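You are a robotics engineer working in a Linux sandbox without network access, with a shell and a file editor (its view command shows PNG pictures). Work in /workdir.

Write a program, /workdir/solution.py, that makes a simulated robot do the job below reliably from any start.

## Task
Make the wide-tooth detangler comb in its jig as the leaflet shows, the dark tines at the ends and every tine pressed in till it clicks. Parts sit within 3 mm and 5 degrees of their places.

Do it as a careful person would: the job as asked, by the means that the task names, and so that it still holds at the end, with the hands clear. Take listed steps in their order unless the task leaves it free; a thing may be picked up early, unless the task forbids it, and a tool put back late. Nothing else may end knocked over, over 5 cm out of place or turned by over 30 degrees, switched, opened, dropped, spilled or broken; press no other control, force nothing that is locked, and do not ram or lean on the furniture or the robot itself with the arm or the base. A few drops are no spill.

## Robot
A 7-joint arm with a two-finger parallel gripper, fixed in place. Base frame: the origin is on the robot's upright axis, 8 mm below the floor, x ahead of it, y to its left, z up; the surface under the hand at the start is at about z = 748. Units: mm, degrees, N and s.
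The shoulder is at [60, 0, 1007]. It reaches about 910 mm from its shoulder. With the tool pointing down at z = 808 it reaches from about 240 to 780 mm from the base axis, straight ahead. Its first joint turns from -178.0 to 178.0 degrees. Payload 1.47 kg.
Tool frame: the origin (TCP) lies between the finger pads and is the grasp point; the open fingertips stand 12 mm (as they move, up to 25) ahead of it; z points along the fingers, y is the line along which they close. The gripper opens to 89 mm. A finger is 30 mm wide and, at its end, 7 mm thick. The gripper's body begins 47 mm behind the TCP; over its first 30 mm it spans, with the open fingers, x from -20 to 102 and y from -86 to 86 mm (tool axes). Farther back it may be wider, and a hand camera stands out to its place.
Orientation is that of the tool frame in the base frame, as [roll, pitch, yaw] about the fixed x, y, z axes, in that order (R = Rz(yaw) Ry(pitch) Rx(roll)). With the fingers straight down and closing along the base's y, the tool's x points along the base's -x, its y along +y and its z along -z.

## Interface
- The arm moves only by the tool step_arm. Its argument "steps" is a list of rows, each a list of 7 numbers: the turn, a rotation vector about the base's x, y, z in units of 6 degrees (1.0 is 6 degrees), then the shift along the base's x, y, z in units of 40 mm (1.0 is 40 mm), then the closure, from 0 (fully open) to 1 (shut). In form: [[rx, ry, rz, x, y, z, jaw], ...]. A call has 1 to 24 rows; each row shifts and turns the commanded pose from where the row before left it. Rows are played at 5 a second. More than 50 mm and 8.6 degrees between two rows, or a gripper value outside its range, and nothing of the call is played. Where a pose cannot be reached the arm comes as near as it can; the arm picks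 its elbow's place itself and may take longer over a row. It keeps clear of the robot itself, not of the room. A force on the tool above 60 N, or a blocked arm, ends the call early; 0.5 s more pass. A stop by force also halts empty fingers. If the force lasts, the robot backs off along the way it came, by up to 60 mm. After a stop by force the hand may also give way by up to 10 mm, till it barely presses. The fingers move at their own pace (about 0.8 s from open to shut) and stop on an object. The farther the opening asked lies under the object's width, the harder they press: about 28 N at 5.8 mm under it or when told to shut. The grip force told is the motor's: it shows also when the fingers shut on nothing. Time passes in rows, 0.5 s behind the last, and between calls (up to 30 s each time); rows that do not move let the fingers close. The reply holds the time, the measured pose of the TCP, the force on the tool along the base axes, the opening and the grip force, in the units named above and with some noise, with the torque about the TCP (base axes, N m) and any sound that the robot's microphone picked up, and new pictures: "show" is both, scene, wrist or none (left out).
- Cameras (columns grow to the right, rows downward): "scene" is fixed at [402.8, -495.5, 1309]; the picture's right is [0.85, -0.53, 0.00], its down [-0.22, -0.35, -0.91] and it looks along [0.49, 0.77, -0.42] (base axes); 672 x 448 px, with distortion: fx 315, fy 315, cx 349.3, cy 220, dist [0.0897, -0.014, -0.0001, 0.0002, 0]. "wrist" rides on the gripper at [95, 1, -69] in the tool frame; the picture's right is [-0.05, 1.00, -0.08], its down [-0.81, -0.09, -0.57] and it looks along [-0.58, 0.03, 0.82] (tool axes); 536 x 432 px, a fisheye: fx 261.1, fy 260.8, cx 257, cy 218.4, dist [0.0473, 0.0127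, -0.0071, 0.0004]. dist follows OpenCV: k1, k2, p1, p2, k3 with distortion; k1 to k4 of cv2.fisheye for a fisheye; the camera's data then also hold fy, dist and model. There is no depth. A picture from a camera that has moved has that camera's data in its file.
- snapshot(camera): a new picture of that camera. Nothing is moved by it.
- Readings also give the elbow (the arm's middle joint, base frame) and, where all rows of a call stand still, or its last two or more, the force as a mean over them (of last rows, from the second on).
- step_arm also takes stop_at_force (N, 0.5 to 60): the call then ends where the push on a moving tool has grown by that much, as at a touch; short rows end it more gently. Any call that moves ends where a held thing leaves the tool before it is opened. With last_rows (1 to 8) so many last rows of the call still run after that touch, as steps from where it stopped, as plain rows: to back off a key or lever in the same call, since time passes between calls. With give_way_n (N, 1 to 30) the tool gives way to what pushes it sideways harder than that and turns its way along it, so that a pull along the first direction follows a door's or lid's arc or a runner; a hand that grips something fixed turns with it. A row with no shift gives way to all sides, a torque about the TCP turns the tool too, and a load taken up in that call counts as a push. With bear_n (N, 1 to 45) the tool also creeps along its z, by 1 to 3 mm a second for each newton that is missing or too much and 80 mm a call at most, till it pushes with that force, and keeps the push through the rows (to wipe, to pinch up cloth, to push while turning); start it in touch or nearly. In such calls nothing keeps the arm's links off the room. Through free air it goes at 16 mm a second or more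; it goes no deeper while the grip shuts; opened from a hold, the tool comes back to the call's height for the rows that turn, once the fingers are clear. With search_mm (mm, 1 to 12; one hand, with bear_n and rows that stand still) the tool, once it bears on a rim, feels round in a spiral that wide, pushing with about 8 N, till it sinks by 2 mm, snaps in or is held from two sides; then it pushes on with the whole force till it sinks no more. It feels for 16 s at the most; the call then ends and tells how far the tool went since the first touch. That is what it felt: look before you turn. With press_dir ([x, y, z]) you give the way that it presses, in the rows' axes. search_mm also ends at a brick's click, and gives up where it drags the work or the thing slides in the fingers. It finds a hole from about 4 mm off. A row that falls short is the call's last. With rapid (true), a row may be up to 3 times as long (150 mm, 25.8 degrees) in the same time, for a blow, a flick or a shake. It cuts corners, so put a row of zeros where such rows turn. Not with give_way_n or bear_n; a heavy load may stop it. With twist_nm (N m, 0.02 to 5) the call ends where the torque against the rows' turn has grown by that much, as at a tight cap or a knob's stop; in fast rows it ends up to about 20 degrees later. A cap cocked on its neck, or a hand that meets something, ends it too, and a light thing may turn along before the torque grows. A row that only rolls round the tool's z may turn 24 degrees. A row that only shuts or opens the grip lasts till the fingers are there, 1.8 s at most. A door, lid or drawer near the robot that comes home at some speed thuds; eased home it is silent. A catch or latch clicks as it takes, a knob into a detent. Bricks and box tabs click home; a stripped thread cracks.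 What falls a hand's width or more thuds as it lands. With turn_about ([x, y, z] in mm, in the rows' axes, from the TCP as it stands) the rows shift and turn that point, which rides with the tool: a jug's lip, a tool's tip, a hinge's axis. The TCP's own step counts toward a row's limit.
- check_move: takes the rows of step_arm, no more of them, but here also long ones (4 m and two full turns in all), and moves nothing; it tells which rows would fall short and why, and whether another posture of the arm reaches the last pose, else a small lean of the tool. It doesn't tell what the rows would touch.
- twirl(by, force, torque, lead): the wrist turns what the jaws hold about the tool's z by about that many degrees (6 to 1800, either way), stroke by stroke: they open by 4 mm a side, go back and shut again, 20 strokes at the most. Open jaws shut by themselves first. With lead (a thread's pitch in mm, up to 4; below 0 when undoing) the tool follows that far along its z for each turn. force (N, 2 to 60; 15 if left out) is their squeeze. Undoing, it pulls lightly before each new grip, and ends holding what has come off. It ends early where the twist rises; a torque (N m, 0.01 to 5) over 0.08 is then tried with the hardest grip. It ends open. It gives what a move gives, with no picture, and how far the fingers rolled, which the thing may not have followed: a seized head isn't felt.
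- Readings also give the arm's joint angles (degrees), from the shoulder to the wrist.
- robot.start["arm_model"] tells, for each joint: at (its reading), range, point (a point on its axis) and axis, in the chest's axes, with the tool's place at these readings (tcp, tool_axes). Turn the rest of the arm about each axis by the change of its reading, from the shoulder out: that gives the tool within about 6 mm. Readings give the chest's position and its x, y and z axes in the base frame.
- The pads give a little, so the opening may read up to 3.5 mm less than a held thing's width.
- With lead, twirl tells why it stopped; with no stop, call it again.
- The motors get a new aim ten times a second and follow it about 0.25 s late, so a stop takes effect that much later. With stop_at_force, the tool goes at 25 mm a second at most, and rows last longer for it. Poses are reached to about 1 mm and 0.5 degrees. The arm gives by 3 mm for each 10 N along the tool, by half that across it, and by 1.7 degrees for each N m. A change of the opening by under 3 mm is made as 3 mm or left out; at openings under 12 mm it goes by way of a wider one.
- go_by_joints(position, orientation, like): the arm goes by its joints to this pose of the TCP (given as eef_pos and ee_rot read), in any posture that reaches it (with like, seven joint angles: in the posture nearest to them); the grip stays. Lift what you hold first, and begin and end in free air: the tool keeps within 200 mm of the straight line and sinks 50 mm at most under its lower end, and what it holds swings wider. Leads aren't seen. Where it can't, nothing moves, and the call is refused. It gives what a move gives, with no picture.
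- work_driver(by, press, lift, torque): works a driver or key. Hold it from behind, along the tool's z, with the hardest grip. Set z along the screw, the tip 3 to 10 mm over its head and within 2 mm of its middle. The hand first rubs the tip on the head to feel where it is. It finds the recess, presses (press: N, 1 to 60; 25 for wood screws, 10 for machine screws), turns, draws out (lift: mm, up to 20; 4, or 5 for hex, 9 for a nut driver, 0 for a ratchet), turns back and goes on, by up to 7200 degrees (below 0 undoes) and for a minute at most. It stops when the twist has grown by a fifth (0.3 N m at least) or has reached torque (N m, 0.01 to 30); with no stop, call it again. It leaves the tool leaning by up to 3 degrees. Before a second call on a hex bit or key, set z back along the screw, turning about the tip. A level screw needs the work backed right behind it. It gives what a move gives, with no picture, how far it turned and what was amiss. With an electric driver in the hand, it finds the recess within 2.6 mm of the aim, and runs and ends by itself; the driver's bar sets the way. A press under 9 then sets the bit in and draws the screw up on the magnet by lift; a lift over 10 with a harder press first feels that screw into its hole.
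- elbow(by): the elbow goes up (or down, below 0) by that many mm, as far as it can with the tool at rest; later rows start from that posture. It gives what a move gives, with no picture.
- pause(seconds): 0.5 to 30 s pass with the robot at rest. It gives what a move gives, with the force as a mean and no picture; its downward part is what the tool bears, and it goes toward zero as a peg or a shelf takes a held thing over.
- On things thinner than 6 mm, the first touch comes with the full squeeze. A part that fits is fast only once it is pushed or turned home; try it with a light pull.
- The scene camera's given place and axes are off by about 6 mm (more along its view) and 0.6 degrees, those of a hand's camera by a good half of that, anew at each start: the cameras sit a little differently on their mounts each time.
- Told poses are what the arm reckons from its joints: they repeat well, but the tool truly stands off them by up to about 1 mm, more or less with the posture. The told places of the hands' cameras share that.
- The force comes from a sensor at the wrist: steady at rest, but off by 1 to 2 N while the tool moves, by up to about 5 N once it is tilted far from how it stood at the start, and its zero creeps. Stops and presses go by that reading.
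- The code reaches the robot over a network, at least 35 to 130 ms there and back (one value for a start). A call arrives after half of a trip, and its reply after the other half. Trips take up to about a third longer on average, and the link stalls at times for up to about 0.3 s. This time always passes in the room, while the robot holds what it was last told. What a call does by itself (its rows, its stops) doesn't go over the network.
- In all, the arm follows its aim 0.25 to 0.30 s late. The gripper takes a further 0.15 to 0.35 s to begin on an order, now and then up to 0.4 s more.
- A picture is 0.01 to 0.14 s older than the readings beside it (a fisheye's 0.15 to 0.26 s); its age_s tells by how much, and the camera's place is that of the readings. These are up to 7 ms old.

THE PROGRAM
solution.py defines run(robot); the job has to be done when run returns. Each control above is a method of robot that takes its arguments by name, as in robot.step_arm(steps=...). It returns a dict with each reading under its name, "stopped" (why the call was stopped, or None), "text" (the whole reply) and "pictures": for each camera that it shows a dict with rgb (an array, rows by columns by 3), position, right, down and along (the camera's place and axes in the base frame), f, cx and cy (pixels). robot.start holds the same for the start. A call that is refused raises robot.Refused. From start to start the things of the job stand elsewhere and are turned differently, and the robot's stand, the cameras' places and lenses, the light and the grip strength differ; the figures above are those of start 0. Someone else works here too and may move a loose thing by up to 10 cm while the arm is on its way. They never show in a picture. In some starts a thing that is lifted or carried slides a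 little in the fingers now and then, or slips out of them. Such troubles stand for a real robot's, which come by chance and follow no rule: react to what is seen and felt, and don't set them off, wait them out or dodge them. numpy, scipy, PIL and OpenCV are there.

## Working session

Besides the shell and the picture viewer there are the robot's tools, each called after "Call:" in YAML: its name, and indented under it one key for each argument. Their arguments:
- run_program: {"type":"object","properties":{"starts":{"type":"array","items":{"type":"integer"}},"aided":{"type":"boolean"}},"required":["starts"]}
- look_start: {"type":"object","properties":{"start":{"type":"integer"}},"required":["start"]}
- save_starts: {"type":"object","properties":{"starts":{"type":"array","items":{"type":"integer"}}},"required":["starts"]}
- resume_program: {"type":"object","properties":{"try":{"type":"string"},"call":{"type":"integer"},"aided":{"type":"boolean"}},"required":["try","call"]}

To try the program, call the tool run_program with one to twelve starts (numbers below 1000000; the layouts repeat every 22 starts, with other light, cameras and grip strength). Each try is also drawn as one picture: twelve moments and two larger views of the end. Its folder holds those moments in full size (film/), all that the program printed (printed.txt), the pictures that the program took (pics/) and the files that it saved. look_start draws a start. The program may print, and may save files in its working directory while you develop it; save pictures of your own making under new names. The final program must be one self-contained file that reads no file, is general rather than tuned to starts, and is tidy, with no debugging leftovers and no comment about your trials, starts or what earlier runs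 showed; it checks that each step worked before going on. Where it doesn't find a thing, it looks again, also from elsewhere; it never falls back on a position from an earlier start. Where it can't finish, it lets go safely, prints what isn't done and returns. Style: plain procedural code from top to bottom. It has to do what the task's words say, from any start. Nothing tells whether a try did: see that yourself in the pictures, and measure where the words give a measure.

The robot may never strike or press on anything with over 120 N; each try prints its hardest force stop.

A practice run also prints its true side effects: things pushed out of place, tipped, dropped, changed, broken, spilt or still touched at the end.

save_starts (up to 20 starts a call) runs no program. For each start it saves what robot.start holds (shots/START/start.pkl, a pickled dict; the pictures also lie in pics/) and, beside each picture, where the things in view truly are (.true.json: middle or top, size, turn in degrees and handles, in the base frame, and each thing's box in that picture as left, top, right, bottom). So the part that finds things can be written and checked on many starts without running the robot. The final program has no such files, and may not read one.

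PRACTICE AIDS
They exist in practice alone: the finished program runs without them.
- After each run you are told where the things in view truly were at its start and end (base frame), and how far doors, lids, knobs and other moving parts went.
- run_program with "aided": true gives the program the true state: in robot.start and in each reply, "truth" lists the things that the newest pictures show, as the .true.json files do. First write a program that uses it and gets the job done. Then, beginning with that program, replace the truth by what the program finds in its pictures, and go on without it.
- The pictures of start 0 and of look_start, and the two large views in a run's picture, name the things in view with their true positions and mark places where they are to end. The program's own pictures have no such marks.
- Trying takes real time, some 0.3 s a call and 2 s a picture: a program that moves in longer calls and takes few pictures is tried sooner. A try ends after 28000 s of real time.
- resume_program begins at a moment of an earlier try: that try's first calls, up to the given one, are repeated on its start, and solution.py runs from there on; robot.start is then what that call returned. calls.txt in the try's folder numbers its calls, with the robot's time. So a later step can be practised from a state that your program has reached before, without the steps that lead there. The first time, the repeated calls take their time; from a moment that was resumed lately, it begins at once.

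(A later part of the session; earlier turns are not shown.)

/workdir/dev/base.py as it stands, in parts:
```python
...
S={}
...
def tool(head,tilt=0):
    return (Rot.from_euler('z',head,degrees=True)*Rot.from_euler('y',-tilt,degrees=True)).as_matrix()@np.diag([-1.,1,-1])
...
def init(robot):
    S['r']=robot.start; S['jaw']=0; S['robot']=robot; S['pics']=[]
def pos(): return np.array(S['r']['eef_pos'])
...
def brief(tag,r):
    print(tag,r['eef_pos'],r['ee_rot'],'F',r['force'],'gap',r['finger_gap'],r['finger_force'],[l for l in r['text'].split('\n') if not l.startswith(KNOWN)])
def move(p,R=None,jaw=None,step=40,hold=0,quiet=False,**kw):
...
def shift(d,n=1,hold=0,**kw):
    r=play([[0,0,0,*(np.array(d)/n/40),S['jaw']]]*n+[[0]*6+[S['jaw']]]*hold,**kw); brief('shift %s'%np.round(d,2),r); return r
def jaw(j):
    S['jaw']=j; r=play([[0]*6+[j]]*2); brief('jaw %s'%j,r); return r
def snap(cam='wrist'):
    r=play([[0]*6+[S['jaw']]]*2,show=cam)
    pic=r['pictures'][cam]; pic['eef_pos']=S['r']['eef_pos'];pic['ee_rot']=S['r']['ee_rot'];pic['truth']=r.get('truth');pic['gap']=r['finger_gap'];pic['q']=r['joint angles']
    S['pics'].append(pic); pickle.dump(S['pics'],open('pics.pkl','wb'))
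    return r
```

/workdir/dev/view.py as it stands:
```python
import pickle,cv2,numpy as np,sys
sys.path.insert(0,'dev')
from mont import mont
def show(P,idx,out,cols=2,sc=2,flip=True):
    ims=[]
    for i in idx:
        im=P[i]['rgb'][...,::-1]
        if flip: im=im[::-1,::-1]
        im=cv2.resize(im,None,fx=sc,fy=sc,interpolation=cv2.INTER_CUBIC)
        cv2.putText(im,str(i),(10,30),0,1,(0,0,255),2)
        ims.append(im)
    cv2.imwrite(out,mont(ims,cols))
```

View /workdir/tmp/a.jpg

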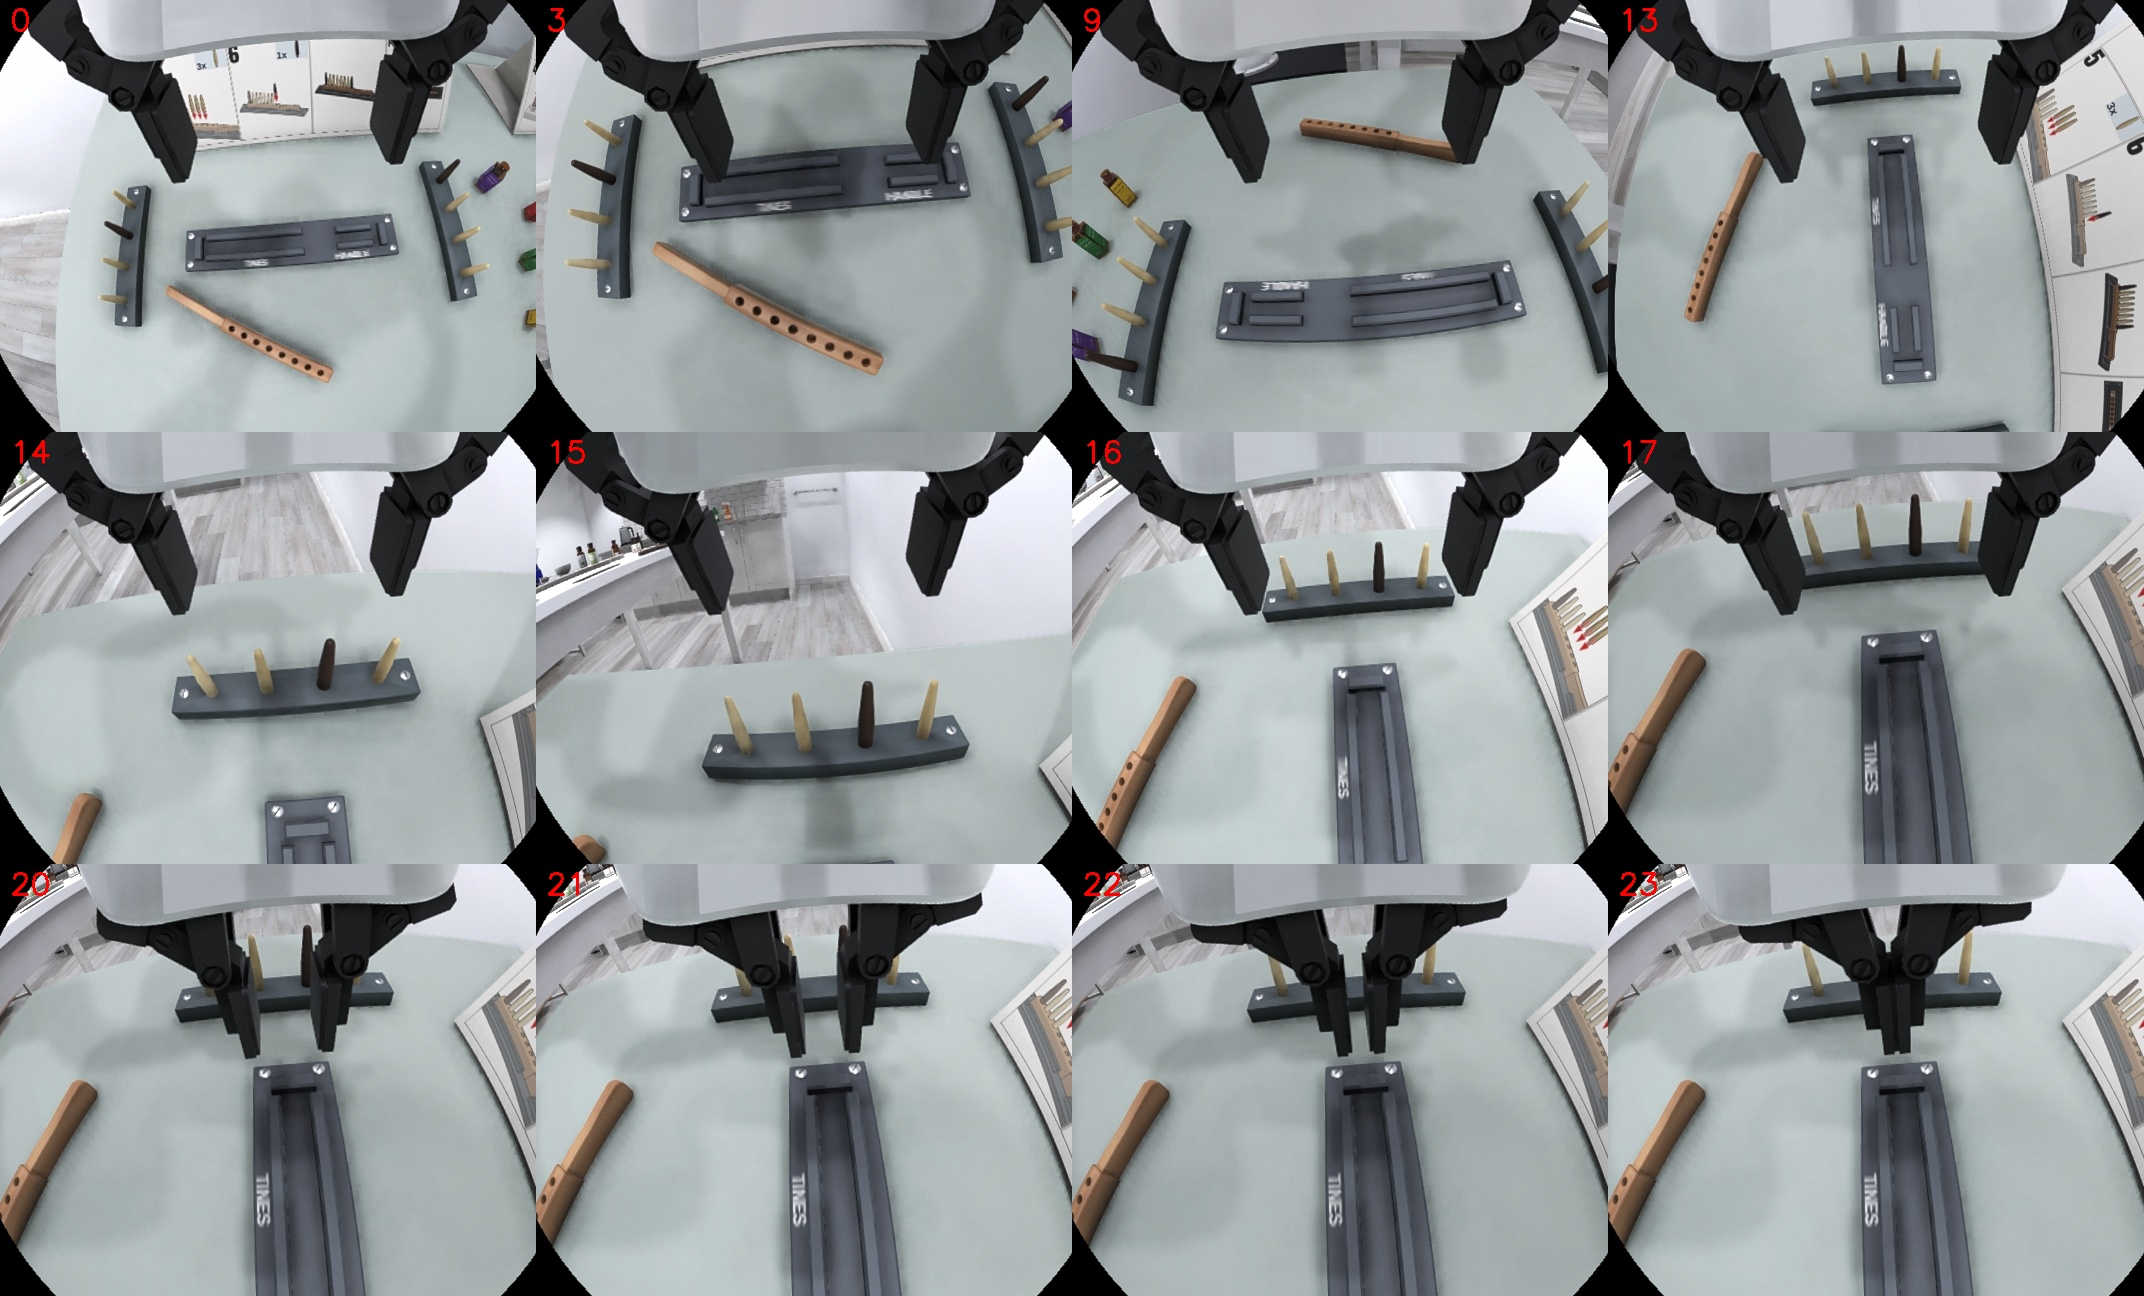

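```bash
cd /workdir; cat > dev/cam.py <<'E'
import numpy as np, cv2, pickle
from scipy.spatial.transform import Rotation as Rot
from scipy.optimize import least_squares
from scipy import ndimage as ndi
np.set_printoptions(precision=2,suppress=True,linewidth=160)
def pose(pic,m=np.zeros(6)):
    A=np.array([pic['right'],pic['down'],pic['along']]).T
    return pic['position']+A@m[:3], A@Rot.from_rotvec(m[3:],degrees=True).as_matrix()
def project(pic,P,m=np.zeros(6)):
    o,A=pose(pic,m); c=(np.asarray(P,float)-o)@A
    r=np.hypot(c[...,0],c[...,1])+1e-9; k=pic['dist']
    t=np.arctan2(r,c[...,2]); d=t*(1+k[0]*t**2+k[1]*t**4+k[2]*t**6+k[3]*t**8)
    return np.stack([pic['cx']+pic['f']*d*c[...,0]/r,pic['cy']+pic['fy']*d*c[...,1]/r],-1)
def plane(pic,o,a,b,ua,ub,res,m=np.zeros(6)):
    U,V=np.meshgrid(np.arange(ua[0],ua[1]+res/2,res),np.arange(ub[0],ub[1]+res/2,res))
    P=np.array(o)+U[...,None]*np.array(a)+V[...,None]*np.array(b)
    uv=project(pic,P,m).astype(np.float32)
    return cv2.remap(pic['rgb'],uv[...,0],uv[...,1],cv2.INTER_CUBIC)
def ticks(im,ua,ub,res,st=10):
    im=im[...,::-1].copy()
    for u in range(int(np.ceil(ua[0]/st))*st,int(ua[1])+1,st):
        x=int(round((u-ua[0])/res)); cv2.line(im,(x,0),(x,8),(0,0,255),1); cv2.putText(im,str(u),(x-10,20),0,.35,(0,0,255),1)
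        for v in range(int(np.ceil(ub[0]/st))*st,int(ub[1])+1,st):
            y=int(round((v-ub[0])/res)); cv2.circle(im,(x,y),1,(0,255,255),-1)
    for v in range(int(np.ceil(ub[0]/st))*st,int(ub[1])+1,st):
        y=int(round((v-ub[0])/res)); cv2.putText(im,str(v),(0,y+4),0,.35,(0,0,255),1)
    return im
E
cat > dev/t1.py <<'E'
from cam import *
P=pickle.load(open('runs/005_start0/pics.pkl','rb'))
im=plane(P[0],[600,218,755],[0,1,0],[1,0,0],(-240,240),(-110,110),.4)
cv2.imwrite('tmp/a.jpg',ticks(im,(-240,240),(-110,110),.4,20))
E
python3 dev/t1.py
```

```text
(no output)
```

View /workdir/tmp/a.jpg

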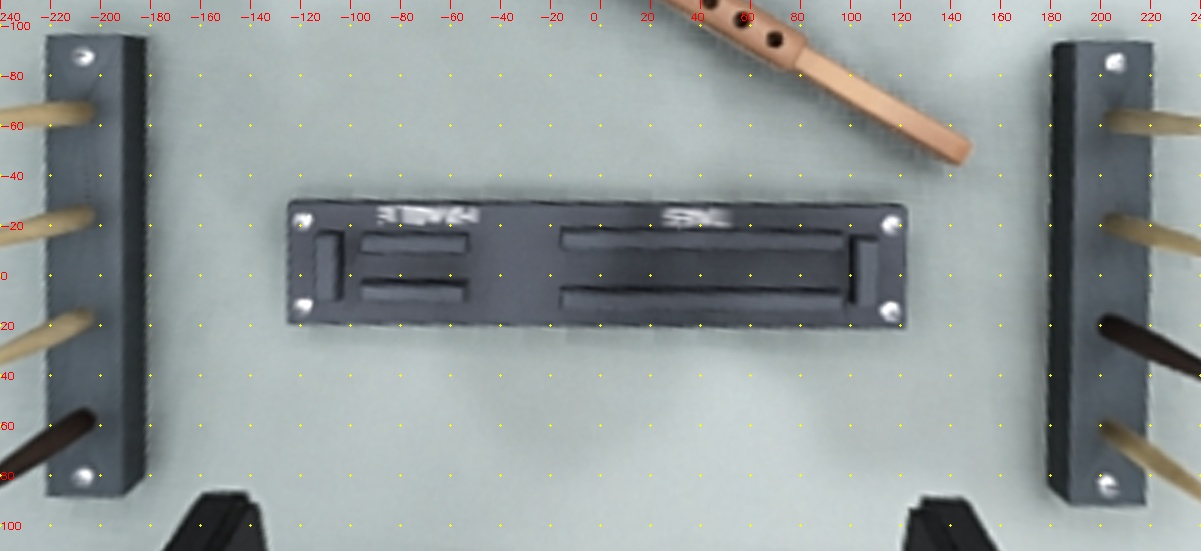

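```bash
cd /workdir; cat >> dev/cam.py <<'E'
def disc(pic,P,rad,sign,reach,m):
    res=.25;h=reach+rad+3
    g=plane(pic,P,[1,0,0],[0,1,0],(-h,h),(-h,h),res,m).astype(np.float32)
    g=g.mean(2) if sign>0 else g[...,0]
    if sign>0: g=np.minimum(g,np.percentile(g,30)+70)
    n=int((rad+1.8)/res); yy,xx=np.mgrid[-n:n+1,-n:n+1]*res; rr=np.hypot(xx,yy)
    T=(sign*np.clip((rad-rr)/1.0,-.5,.5)).astype(np.float32); M=(rr<rad+1.8).astype(np.float32)
    sc=np.nan_to_num(cv2.matchTemplate(g,T,cv2.TM_CCOEFF_NORMED,mask=M),nan=0,posinf=0,neginf=0)
    i,j=np.unravel_index(sc.argmax(),sc.shape)
    if not(0<i<sc.shape[0]-1 and 0<j<sc.shape[1]-1): return None,0
    f=lambda a,b,c:(a-c)/(2*(a-2*b+c))
    x=(j+n+f(*sc[i,j-1:j+2]))*res-h;y=(i+n+f(*sc[i-1:i+2,j]))*res-h
    return project(pic,P+np.array([x,y,0]),m),sc[i,j]
E
cat > dev/t1.py <<'E'
from cam import *
P=pickle.load(open('runs/005_start0/pics.pkl','rb'))[:18]
X=[[580,100,753],[614,100,753],[580,335,753],[614,335,753],[516,18,764],[682,18,764],[517,418,764],[683,418,764]]
for c,a in (([504,275],59),([410,245],68)):
    d=np.array([np.cos(np.radians(a)),np.sin(np.radians(a))])
    for k in range(8): X.append([*(c+d*(-90.5+14.8*k)),769])
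X=np.array(X,float); m=np.zeros(6)
for it,reach in enumerate((6,3,2)):
    obs=[]
    for i,p in enumerate(P):
        for j,x in enumerate(X):
            if (8<=j<16 and i>4) or (j>=16 and i<=4): continue
            uv=project(p,x,m)
            if not(10<uv[0]<526 and 10<uv[1]<360) or np.hypot(*(uv-[257,218]))>270: continue
            v=x-p['position']
            if -v[2]/np.linalg.norm(v)<.55: continue
            uv,s=disc(p,x,*((3.3,1) if j<8 else (3.2,-1)),reach,m)
            if s>.75: obs.append((i,j,uv,s))
    def f(z): return np.concatenate([project(P[i],z[6:].reshape(-1,3)[j],z[:6])-uv for i,j,uv,s in obs])
    r=least_squares(f,np.r_[m,X.ravel()],loss='soft_l1',f_scale=.5); m=r.x[:6];X=r.x[6:].reshape(-1,3)
    e=r.fun.reshape(-1,2); print(len(obs),m,e.std(0))
print(X)
print(np.linalg.norm(np.diff(X[8:],axis=0),axis=1))
for i in range(len(P)):
    k=[n for n,o in enumerate(obs) if o[0]==i]; print(i,len(k),e[k].mean(0),e[k].std(0),np.mean([obs[n][3] for n in k]).round(2))
pickle.dump((m,X),open('tmp/ba0.pkl','wb'))
E
python3 dev/t1.py
```

```text
126 [ 2.16  0.29  0.99 -0.65 -0.03 -0.2 ] [0.55 0.75]
138 [ 2.22  0.19  1.06 -0.67 -0.03 -0.21] [0.22 0.21]
139 [ 2.21  0.2   1.06 -0.67 -0.03 -0.21] [0.22 0.21]
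[[582.83 100.79 754.85]
 [617.35 100.53 754.34]
 [583.63 336.33 754.97]
 [618.19 336.   754.84]
 [517.73  18.63 762.33]
 [681.62  18.62 763.35]
 [518.88 418.85 763.02]
 [683.02 417.49 762.93]
 [459.34 199.63 767.4 ]
 [466.61 211.87 767.66]
 [473.93 224.18 767.56]
 [481.26 236.6  767.66]
 [488.66 249.1  767.69]
 [495.89 261.44 767.76]
 [503.16 273.73 767.91]
 [510.6  286.2  767.67]
 [376.54 163.85 767.9 ]
 [382.06 176.93 767.87]
 [387.64 190.22 767.94]
 [393.03 203.46 767.93]
 [398.54 216.71 768.  ]
 [403.96 230.07 767.95]
 [409.3  243.25 767.9 ]
 [414.87 256.56 768.06]]
[ 14.24  14.32  14.43  14.52  14.3   14.28  14.52 181.5   14.2   14.41  14.29  14.35  14.42  14.22  14.43]
0 15 [0.22 0.14] [0.16 0.21] 0.91
1 7 [-0.02  0.01] [0.21 0.2 ] 0.9
2 2 [ 0.14 -0.57] [0.29 0.05] 0.88
3 14 [0.02 0.09] [0.19 0.12] 0.91
4 9 [0.1  0.05] [0.12 0.07] 0.94
5 7 [-0.24 -0.12] [0.04 0.09] 0.96
6 7 [0.07 0.03] [0.32 0.08] 0.9
7 12 [-0.04 -0.19] [0.17 0.19] 0.92
8 4 [-0.24  0.17] [0.22 0.11] 0.8
9 12 [ 0.15 -0.  ] [0.12 0.13] 0.89
10 7 [-0.02  0.19] [0.32 0.12] 0.82
11 10 [ 0.02 -0.15] [0.16 0.04] 0.92
12 9 [-0.09  0.13] [0.07 0.04] 0.89
13 13 [-0.07 -0.16] [0.11 0.23] 0.91
14 3 [ 0.21 -0.19] [0.15 0.04] 0.82
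15 1 [-0.11 -0.41] [0. 0.] 0.85
16 5 [-0.22  0.32] [0.12 0.07] 0.88
17 2 [-0.11  0.  ] [0.08 0.14] 0.81
```

```bash
cd /workdir; cat > dev/t2.py <<'E'
from cam import *
P=pickle.load(open('runs/005_start0/pics.pkl','rb'));m,X=pickle.load(open('tmp/ba0.pkl','rb'))
c=X[:4].mean(0);a=X[2:4].mean(0)-X[:2].mean(0);a[2]=0;a/=np.linalg.norm(a);b=np.array([a[1],-a[0],0])
ims=[]
for i,z in ((9,753),(17,753)):
    ims.append(ticks(np.clip(plane(P[i],[*c[:2],z],a,b,(-130,130),(-30,30),.15,m)*1.8,0,255).astype(np.uint8),(-130,130),(-30,30),.15))
d=X[23]-X[16];d[2]=0;d/=np.linalg.norm(d);n=np.array([d[1],-d[0],0]);o=X[16]+d*87.7
ims.append(ticks(plane(P[11],[*(o+7*n)[:2],747],d,[0,0,-1],(-130,130),(-35,8),.15,m),(-130,130),(-35,8),.15))
ims.append(ticks(plane(P[5],[*o[:2],767],d,n,(-130,130),(-20,20),.15,m),(-130,130),(-20,20),.15))
o=X[6:8].mean(0)
ims.append(ticks(plane(P[15],[*o[:2],747],[1,0,0],[0,0,-1],(-130,130),(-75,0),.15,m),(-130,130),(-75,0),.15))
cv2.imwrite('tmp/a.jpg',np.vstack(ims))
E
python3 dev/t2.py
```

```text
(no output)
```

View /workdir/tmp/a.jpg

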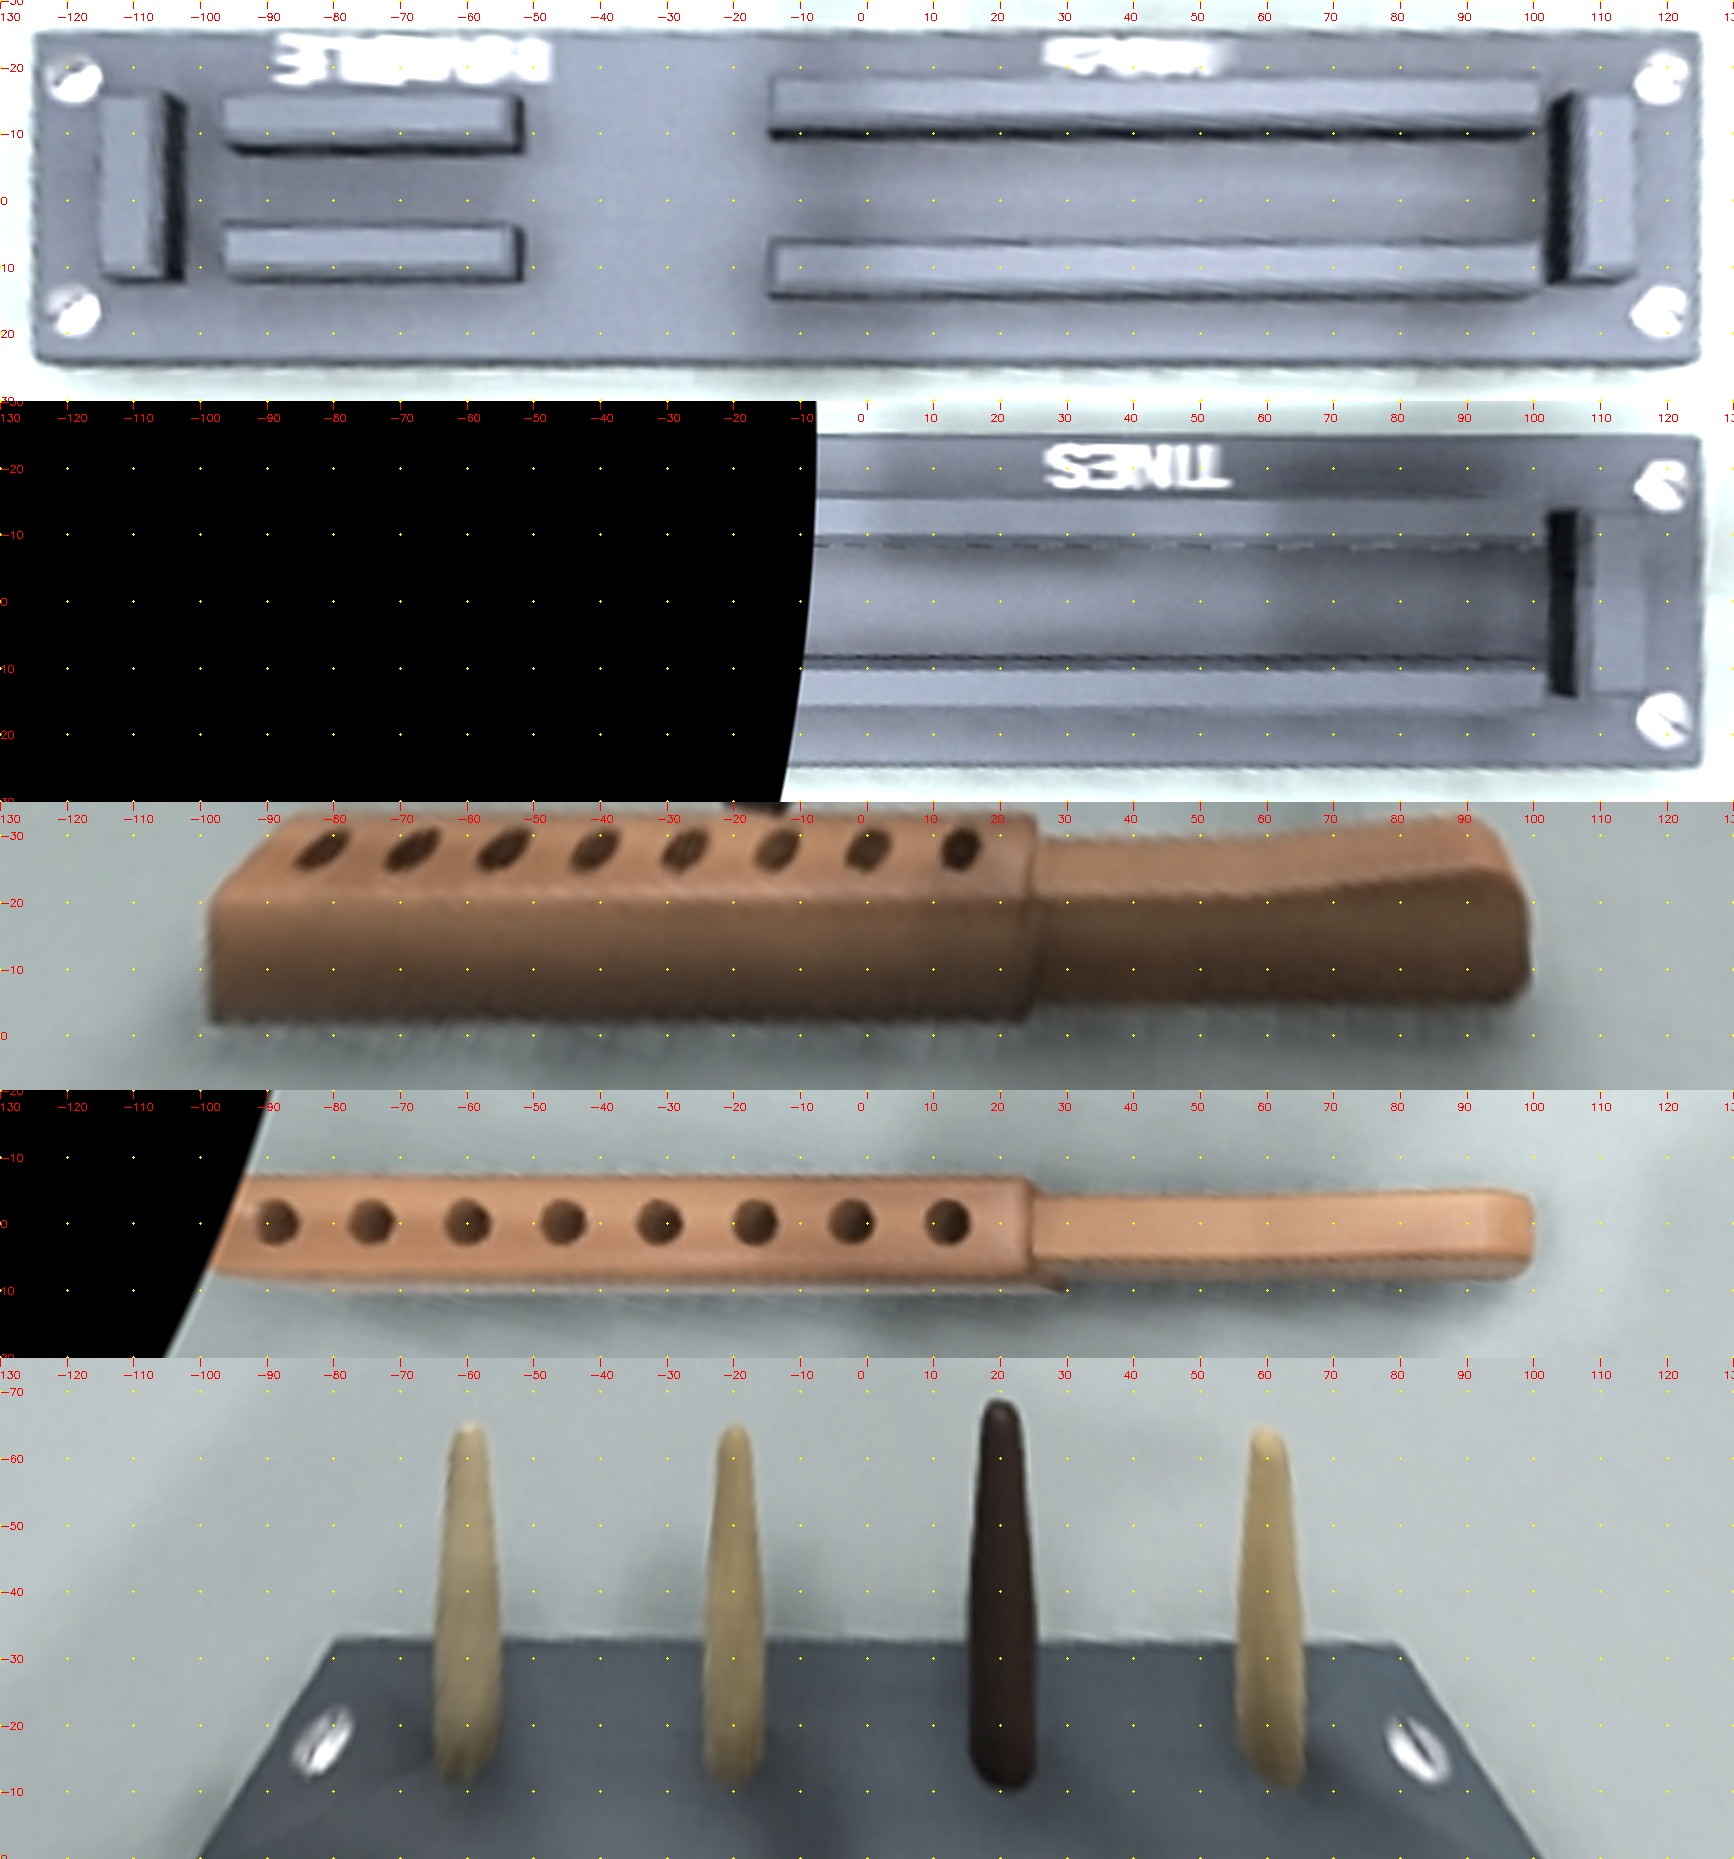

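```bash
cd /workdir; cat dev/base.py > solution.py; cat >> solution.py <<'E'
def fine(p,R):
    move(p,R,quiet=True)
    for k in range(4):
        if np.abs(pos()-p)[:2].max()<.25: break
        move(p,R,quiet=True)
    brief('fine %d %s'%(k,np.round(p,1)),S['r'])
def unit(a): return np.array([np.cos(np.radians(a)),np.sin(np.radians(a)),0])
Z=np.array([0,0,1.])
def run(robot):
    init(robot)
    move([504,275,830],tool(239),jaw=.6); move([504,275,805]); r=snap()
    c=[t for t in r['truth'] if t['name']=='comb spine'][0]['centre'];print(c)
    h0,a=(np.array([459.3,199.6,0]),59.37) if c[0]>500 else (np.array([376.55,163.8,0]),67.57)
    g=h0+unit(a)*80+Z*780.6
    move(g+Z*40,tool(a+180)); snap(); fine(g,tool(a+180)); jaw(1); snap(); shift([0,0,60],3); snap()
    t=np.array([600.5,218.4,780.6+7])+unit(89.8)*8
    move(t+Z*50,tool(89.8)); fine(t+Z*9,tool(89.8)); snap()
    shift([0,0,-12],12,stop_at_force=8); shift([0,0,0],2); jaw(.7); shift([0,0,60],3); snap()
    move([600,290,880],tool(90)); snap()
    for k,x in enumerate((20,-60,-20,60)):
        R=tool(90)
        p=np.array([600.95+x,418.17-x*.0083,804.6])-unit(90)*8
        move(p+Z*75,R,jaw=.75,quiet=True); fine(p,R); jaw(1); 
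        if k<2: snap()
        shift([0,0,15],4); shift([0,0,70],3)
        if k<2: snap()
        t=np.array([600.5,218.4,804.6+13])+unit(89.8)*(88-14.35*k-8)
        move(t+Z*72,R,quiet=True); fine(t+Z*14,R); snap()
        shift([0,0,-14],14,stop_at_force=5); shift([0,0,0],2)
        if k%2==0:
            for i in range(12): 
                r=shift([0,0,-1.5])
                if r['force'][2]>44: break
        else: 
            shift([0,0,-22],22,stop_at_force=45)
        snap(); jaw(.75); shift([0,0,75],3)
    snap()
E
```

```text
(no output)
```

Call:
run_program:
  starts: [0]
  aided: true

```text
start 0: the program ran to its end; ended at 166 s after 127 calls; force stops 0; side effects: none; picture: runs/006_start0/film.png
truly, at the start (base frame, mm): comb spine middle [504.0, 275.0, 759.0], turned 59.0 degrees; end tine middle [621.0, 418.0, 784.0], turned -90.0 degrees; comb tine middle [541.0, 418.0, 782.0], turned -90.0 degrees; comb tine middle [581.0, 418.0, 782.0], turned -90.0 degrees; comb tine middle [661.0, 418.0, 782.0], turned -90.0 degrees; comb tine middle [539.0, 18.0, 782.0], turned -90.0 degrees; comb tine middle [620.0, 18.0, 782.0], turned -90.0 degrees; comb tine middle [580.0, 18.0, 782.0], turned -90.0 degrees; end tine middle [660.0, 18.0, 784.0], turned -90.0 degrees
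truly, at the end (base frame, mm): comb spine middle [601.0, 219.0, 766.0], turned -90.0 degrees; end tine middle [602.0, 309.0, 802.0], turned -90.0 degrees; comb tine middle [603.0, 292.0, 800.0], turned -92.0 degrees; comb tine middle [601.0, 279.0, 795.0], turned -90.0 degrees; comb tine middle [729.0, 342.0, 752.0], turned -157.0 degrees; comb tine middle [539.0, 18.0, 782.0], turned -90.0 degrees; comb tine middle [620.0, 18.0, 782.0], turned -90.0 degrees; comb tine middle [580.0, 18.0, 782.0], turned -90.0 degrees; end tine middle [660.0, 18.0, 784.0], turned -90.0 degrees; comb leaflet middle [837.0, 176.0, 875.0], turned -89.0 degrees; lavender roller bottle middle [655.0, -65.0, 777.0], turned -141.0 degrees; rosemary roller bottle middle [535.0, -107.0, 777.0], turned -147.0 degrees; jojoba roller bottle middle [457.0, -96.0, 777.0], turned -27.0 degrees; rosehip roller bottle middle [601.0, -146.0, 777.0], turned -108.0 degrees
[]
shift [ 0.   0.  -1.5] [601.7, 270.0, 820.9] [-179.9, -0.2, -90.0] F [-2.6, -1.3, 10.2] gap 8.7 27.9 []
shift [ 0.   0.  -1.5] [601.6, 270.0, 820.6] [-179.7, -0.1, -90.0] F [-1.7, -0.9, 11.2] gap 8.7 28.2 []
shift [ 0.   0.  -1.5] [601.8, 269.7, 820.2] [-179.7, -0.1, -90.0] F [-2.3, -1.3, 12.8] gap 8.7 27.5 []
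shift [ 0.   0.  -1.5] [601.5, 269.7, 816.4] [-179.6, -0.1, -90.0] F [-1.0, -0.3, 9.1] gap 8.7 27.5 ['heard: snap']
shift [ 0.   0.  -1.5] [601.5, 269.7, 816.4] [-179.6, -0.1, -90.0] F [-2.3, -1.0, 12.2] gap 8.7 28.4 []
shift [ 0.   0.  -1.5] [601.6, 269.7, 816.3] [-179.6, 0.0, -90.0] F [-3.2, -1.3, 14.1] gap 8.7 28.5 []
shift [ 0.   0.  -1.5] [601.6, 269.6, 816.3] [-179.6, 0.0, -90.0] F [-4.8, -2.1, 17.2] gap 8.7 27.8 []
shift [ 0.   0.  -1.5] [601.8, 269.7, 816.3] [-179.6, 0.0, -90.0] F [-5.7, -2.4, 18.8] gap 8.7 27.3 []
jaw 0.75 [602.4, 269.5, 815.9] [-179.7, 0.1, -90.0] F [0.3, 0.1, 0.2] gap 22.3 0.1 ['mean force: [0.21, 0.16, 0.72]']
shift [ 0  0 75] [600.0, 269.3, 879.9] [-180.0, -0.4, -90.0] F [0.2, -0.1, 0.0] gap 22.3 0.1 []
fine 3 [661.  409.7 804.6] [658.2, 407.9, 807.2] [-179.8, 0.1, -89.9] F [0.4, 0.1, -0.1] gap 22.3 0.1 ['out of reach, approached as far as the arm can: row 1 (row 1: the arm is stretched; short by 4.0 mm and 0.0 degrees)']
jaw 1 [658.7, 407.9, 807.5] [-179.7, 0.1, -89.9] F [1.5, -0.1, 0.1] gap 8.7 27.8 ['mean force: [1.05, 0.08, -0.04]']
shift [ 0  0 15] [656.8, 407.1, 822.6] [-179.7, 0.1, -89.9] F [0.5, -0.1, 0.6] gap 8.7 27.6 []
shift [ 0  0 70] [656.8, 407.0, 822.1] [-179.8, 0.1, -89.9] F [0.5, -0.3, 0.3] gap 8.7 27.4 ['out of reach, approached as far as the arm can: row 1 (row 1: the arm is stretched; short by 23.0 mm and 0.0 degrees)']
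fine 3 [600.6 255.3 831.6] [600.2, 255.4, 832.0] [-179.8, -0.3, -89.9] F [0.2, -0.1, 0.2] gap 8.7 28.0 []
shift [  0   0 -14] [600.4, 255.4, 829.1] [-179.9, -0.3, -89.9] F [-0.1, 0.3, 0.7] gap 8.7 28.2 ["stopped in row 8: the force on the tool changed by as much as was asked; the commanded pose now lies on the row's line, as far along as the tool got"]
shift [0 0 0] [600.5, 255.3, 829.1] [-179.8, -0.3, -89.9] F [0.0, 0.2, 0.3] gap 8.7 27.9 ['mean force: [-0.05, 0.17, 0.46]']
shift [  0   0 -22] [604.2, 259.3, 827.6] [-179.2, 0.7, -89.7] F [-5.4, -1.1, 27.7] gap 8.7 28.1 []
jaw 0.75 [604.3, 259.6, 827.5] [-179.1, 0.7, -89.7] F [0.5, -0.1, 0.3] gap 22.3 0.1 ['mean force: [0.55, 0.0, 0.33]']
shift [ 0  0 75] [600.5, 256.0, 882.2] [-179.6, -0.1, -90.2] F [0.5, 0.1, 0.2] gap 22.3 0.0 []
```

```bash
cd /workdir; sed -e 's/the force on the tool changed.*got/F/' -e 's/\[-\?1[78][0-9.]*, [-0-9.]*, [-0-9.]*\]//' runs/006_start0/printed.txt | cut -c1-220 | head -75; python3 -c "
import sys;sys.path.insert(0,'dev')
from view import *
P=pickle.load(open('runs/006_start0/pics.pkl','rb'))
for p in P: p['rgb']=p['rgb'][60:340,170:330]
show(P,range(2,len(P)),'tmp/a.jpg',sc=1.4,cols=9)
"
```

```text
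move [504. 275. 830.] [503.6, 274.9, 830.3]  F [0.2, 0.5, 0.1] gap 35.6 0.0 []
move [504. 275. 805.] [504.5, 274.7, 805.3]  F [-0.2, -0.3, 1.3] gap 35.6 0.0 []
[504.0, 275.0, 759.0]
move [500.1 268.4 820.6] [500.6, 268.3, 820.3]  F [0.4, 0.2, 0.1] gap 35.6 0.1 []
fine 3 [500.1 268.4 780.6] [500.1, 267.8, 780.4]  F [0.4, 0.2, 0.5] gap 35.6 0.0 []
jaw 1 [500.7, 268.0, 780.6]  F [0.2, -0.1, 0.4] gap 15.2 27.8 ['mean force: [0.3, 0.04, 0.37]']
shift [ 0  0 60] [500.0, 267.7, 840.1]  F [0.1, -0.2, 0.0] gap 15.2 27.4 []
move [600.5 226.4 837.6] [601.4, 226.1, 838.2]  F [0.6, -0.1, 0.3] gap 15.2 27.6 []
fine 3 [600.5 226.4 796.6] [600.4, 226.3, 797.3]  F [0.5, 0.5, -0.3] gap 15.2 28.2 []
shift [  0   0 -12] [600.8, 226.7, 788.3]  F [-2.8, -1.1, 6.3] gap 15.2 28.2 []
shift [0 0 0] [600.8, 226.7, 788.3]  F [-2.8, -1.1, 6.2] gap 15.2 28.0 ['mean force: [-2.73, -1.11, 6.3]']
jaw 0.7 [600.6, 226.7, 788.4]  F [0.5, 0.1, 0.7] gap 26.9 0.1 ['mean force: [0.4, 0.04, 0.74]']
shift [ 0  0 60] [600.7, 225.7, 845.1]  F [0.2, 0.2, 0.4] gap 26.9 0.1 []
move [600. 290. 880.] [601.0, 288.8, 880.0]  F [0.2, 0.2, 0.2] gap 26.9 0.0 []
fine 0 [621.  410.  804.6] [621.1, 410.0, 805.0]  F [0.1, 0.8, 0.0] gap 22.1 0.0 []
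jaw 1 [621.0, 410.1, 804.7]  F [0.2, 0.5, 0.7] gap 10.3 27.8 ['mean force: [0.13, 0.4, 0.62]']
shift [ 0  0 15] [620.8, 410.2, 819.7]  F [-0.1, -0.1, 0.5] gap 10.3 27.9 []
shift [ 0  0 70] [621.0, 409.7, 889.8]  F [0.2, -0.2, 0.4] gap 10.3 28.0 []
fine 1 [600.8 298.4 831.6] [601.0, 298.3, 832.0]  F [0.2, 0.5, 0.2] gap 10.3 27.9 []
shift [  0   0 -14] [601.2, 298.6, 824.6]  F [-0.4, 0.1, 1.7] gap 10.3 27.5 ["stopped in row 11: F"]
shift [0 0 0] [601.2, 298.6, 824.7]  F [-0.3, 0.2, 1.5] gap 10.3 28.3 ['mean force: [-0.28, 0.2, 1.58]']
shift [ 0.   0.  -1.5] [601.3, 298.6, 824.6]  F [-1.2, -0.3, 4.0] gap 10.3 28.0 []
shift [ 0.   0.  -1.5] [601.3, 298.6, 824.1]  F [-2.0, -0.8, 5.1] gap 10.3 28.2 []
shift [ 0.   0.  -1.5] [601.6, 298.5, 823.6]  F [-2.5, -1.4, 6.7] gap 10.3 28.2 []
shift [ 0.   0.  -1.5] [601.8, 298.7, 823.5]  F [-3.3, -1.6, 8.6] gap 10.3 28.1 []
shift [ 0.   0.  -1.5] [601.9, 299.0, 821.9]  F [-3.3, -1.7, 8.9] gap 10.3 28.2 []
shift [ 0.   0.  -1.5] [602.0, 299.0, 821.4]  F [-3.3, -1.2, 10.3] gap 10.3 27.6 []
shift [ 0.   0.  -1.5] [602.1, 299.2, 821.1]  F [-3.7, -1.5, 11.8] gap 10.3 27.5 []
shift [ 0.   0.  -1.5] [602.1, 299.3, 820.8]  F [-3.4, -2.1, 13.1] gap 10.3 27.7 []
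shift [ 0.   0.  -1.5] [602.6, 299.5, 820.4]  F [-5.0, -2.1, 15.1] gap 10.3 27.9 []
shift [ 0.   0.  -1.5] [602.7, 299.6, 820.4]  F [-5.0, -3.0, 16.8] gap 10.3 28.1 []
shift [ 0.   0.  -1.5] [602.7, 299.7, 820.3]  F [-5.0, -2.6, 19.0] gap 10.3 27.6 []
shift [ 0.   0.  -1.5] [602.8, 299.7, 820.2]  F [-5.8, -2.9, 20.6] gap 10.3 27.6 []
jaw 0.75 [602.7, 300.0, 820.2]  F [0.3, 0.0, 0.7] gap 22.1 0.1 ['mean force: [-0.02, -0.27, 1.23]']
shift [ 0  0 75] [600.8, 298.5, 881.2]  F [-0.3, 0.4, 0.0] gap 22.1 0.1 []
fine 2 [541.  410.7 804.6] [541.0, 410.5, 804.3]  F [0.5, -0.1, 0.4] gap 22.1 0.0 []
jaw 1 [540.6, 410.5, 803.9]  F [0.2, -0.5, 0.6] gap 8.7 27.5 ['mean force: [0.26, -0.37, 0.57]']
shift [ 0  0 15] [540.6, 410.2, 819.4]  F [0.2, 0.1, 0.1] gap 8.7 28.3 []
shift [ 0  0 70] [540.7, 410.2, 888.7]  F [0.0, -0.3, 0.3] gap 8.7 27.7 []
fine 3 [600.7 284.  831.6] [600.8, 283.9, 832.2]  F [0.1, 0.2, 0.5] gap 8.7 28.2 []
shift [  0   0 -14] [601.2, 283.9, 824.5]  F [0.0, -0.1, 2.4] gap 8.7 28.1 ["stopped in row 13: F"]
shift [0 0 0] [601.2, 283.9, 824.5]  F [0.3, 0.0, 2.4] gap 8.7 27.9 ['mean force: [0.25, -0.05, 2.45]']
shift [  0   0 -22] [603.3, 284.1, 819.6]  F [-7.2, -3.9, 26.2] gap 8.7 28.4 []
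jaw 0.75 [603.0, 283.8, 820.0]  F [0.5, 0.1, 0.5] gap 22.3 0.0 ['mean force: [0.41, 0.17, 0.79]']
shift [ 0  0 75] [600.8, 283.8, 876.5]  F [0.1, -0.2, 0.6] gap 22.3 0.0 []
fine 1 [581.  410.3 804.6] [580.9, 410.2, 804.3]  F [0.1, 0.0, 0.3] gap 22.3 0.0 []
jaw 1 [581.2, 409.9, 804.4]  F [0.2, -0.2, 0.5] gap 8.7 28.0 ['mean force: [0.1, -0.21, 0.37]']
shift [ 0  0 15] [581.3, 410.3, 819.4]  F [0.2, -0.1, 0.5] gap 8.7 28.3 []
shift [ 0  0 70] [580.9, 409.5, 889.1]  F [0.3, -0.2, 0.0] gap 8.7 27.9 []
fine 2 [600.7 269.7 831.6] [600.7, 269.7, 831.5]  F [0.1, 0.0, 0.6] gap 8.7 28.2 []
shift [  0   0 -14] [601.3, 269.8, 823.6]  F [0.2, 0.1, 1.8] gap 8.7 28.2 ["stopped in row 14: F"]
shift [0 0 0] [600.9, 269.8, 823.9]  F [1.1, 0.5, 2.3] gap 8.7 27.1 ['mean force: [0.4, -0.02, 2.47]']
shift [ 0.   0.  -1.5] [601.0, 269.8, 823.7]  F [0.0, 0.0, 4.2] gap 8.7 28.2 []
shift [ 0.   0.  -1.5] [601.0, 269.8, 823.1]  F [-1.0, -0.4, 6.3] gap 8.7 27.7 []
shift [ 0.   0.  -1.5] [601.2, 269.9, 822.2]  F [-1.9, -0.8, 7.2] gap 8.7 27.8 []
shift [ 0.   0.  -1.5] [601.4, 269.9, 821.7]  F [-2.1, -0.9, 8.6] gap 8.7 28.5 []
shift [ 0.   0.  -1.5] [601.7, 270.0, 820.9]  F [-2.6, -1.3, 10.2] gap 8.7 27.9 []
shift [ 0.   0.  -1.5] [601.6, 270.0, 820.6]  F [-1.7, -0.9, 11.2] gap 8.7 28.2 []
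shift [ 0.   0.  -1.5] [601.8, 269.7, 820.2]  F [-2.3, -1.3, 12.8] gap 8.7 27.5 []
shift [ 0.   0.  -1.5] [601.5, 269.7, 816.4]  F [-1.0, -0.3, 9.1] gap 8.7 27.5 ['heard: snap']
shift [ 0.   0.  -1.5] [601.5, 269.7, 816.4]  F [-2.3, -1.0, 12.2] gap 8.7 28.4 []
shift [ 0.   0.  -1.5] [601.6, 269.7, 816.3]  F [-3.2, -1.3, 14.1] gap 8.7 28.5 []
shift [ 0.   0.  -1.5] [601.6, 269.6, 816.3]  F [-4.8, -2.1, 17.2] gap 8.7 27.8 []
shift [ 0.   0.  -1.5] [601.8, 269.7, 816.3]  F [-5.7, -2.4, 18.8] gap 8.7 27.3 []
jaw 0.75 [602.4, 269.5, 815.9]  F [0.3, 0.1, 0.2] gap 22.3 0.1 ['mean force: [0.21, 0.16, 0.72]']
shift [ 0  0 75] [600.0, 269.3, 879.9]  F [0.2, -0.1, 0.0] gap 22.3 0.1 []
fine 3 [661.  409.7 804.6] [658.2, 407.9, 807.2]  F [0.4, 0.1, -0.1] gap 22.3 0.1 ['out of reach, approached as far as the arm can: row 1 (row 1: the arm is stretched; short by 4.0 mm and 0.0 degrees)']
jaw 1 [658.7, 407.9, 807.5]  F [1.5, -0.1, 0.1] gap 8.7 27.8 ['mean force: [1.05, 0.08, -0.04]']
shift [ 0  0 15] [656.8, 407.1, 822.6]  F [0.5, -0.1, 0.6] gap 8.7 27.6 []
shift [ 0  0 70] [656.8, 407.0, 822.1]  F [0.5, -0.3, 0.3] gap 8.7 27.4 ['out of reach, approached as far as the arm can: row 1 (row 1: the arm is stretched; short by 23.0 mm and 0.0 degrees)']
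fine 3 [600.6 255.3 831.6] [600.2, 255.4, 832.0]  F [0.2, -0.1, 0.2] gap 8.7 28.0 []
shift [  0   0 -14] [600.4, 255.4, 829.1]  F [-0.1, 0.3, 0.7] gap 8.7 28.2 ["stopped in row 8: F"]
shift [0 0 0] [600.5, 255.3, 829.1]  F [0.0, 0.2, 0.3] gap 8.7 27.9 ['mean force: [-0.05, 0.17, 0.46]']
shift [  0   0 -22] [604.2, 259.3, 827.6]  F [-5.4, -1.1, 27.7] gap 8.7 28.1 []
jaw 0.75 [604.3, 259.6, 827.5]  F [0.5, -0.1, 0.3] gap 22.3 0.1 ['mean force: [0.55, 0.0, 0.33]']
```

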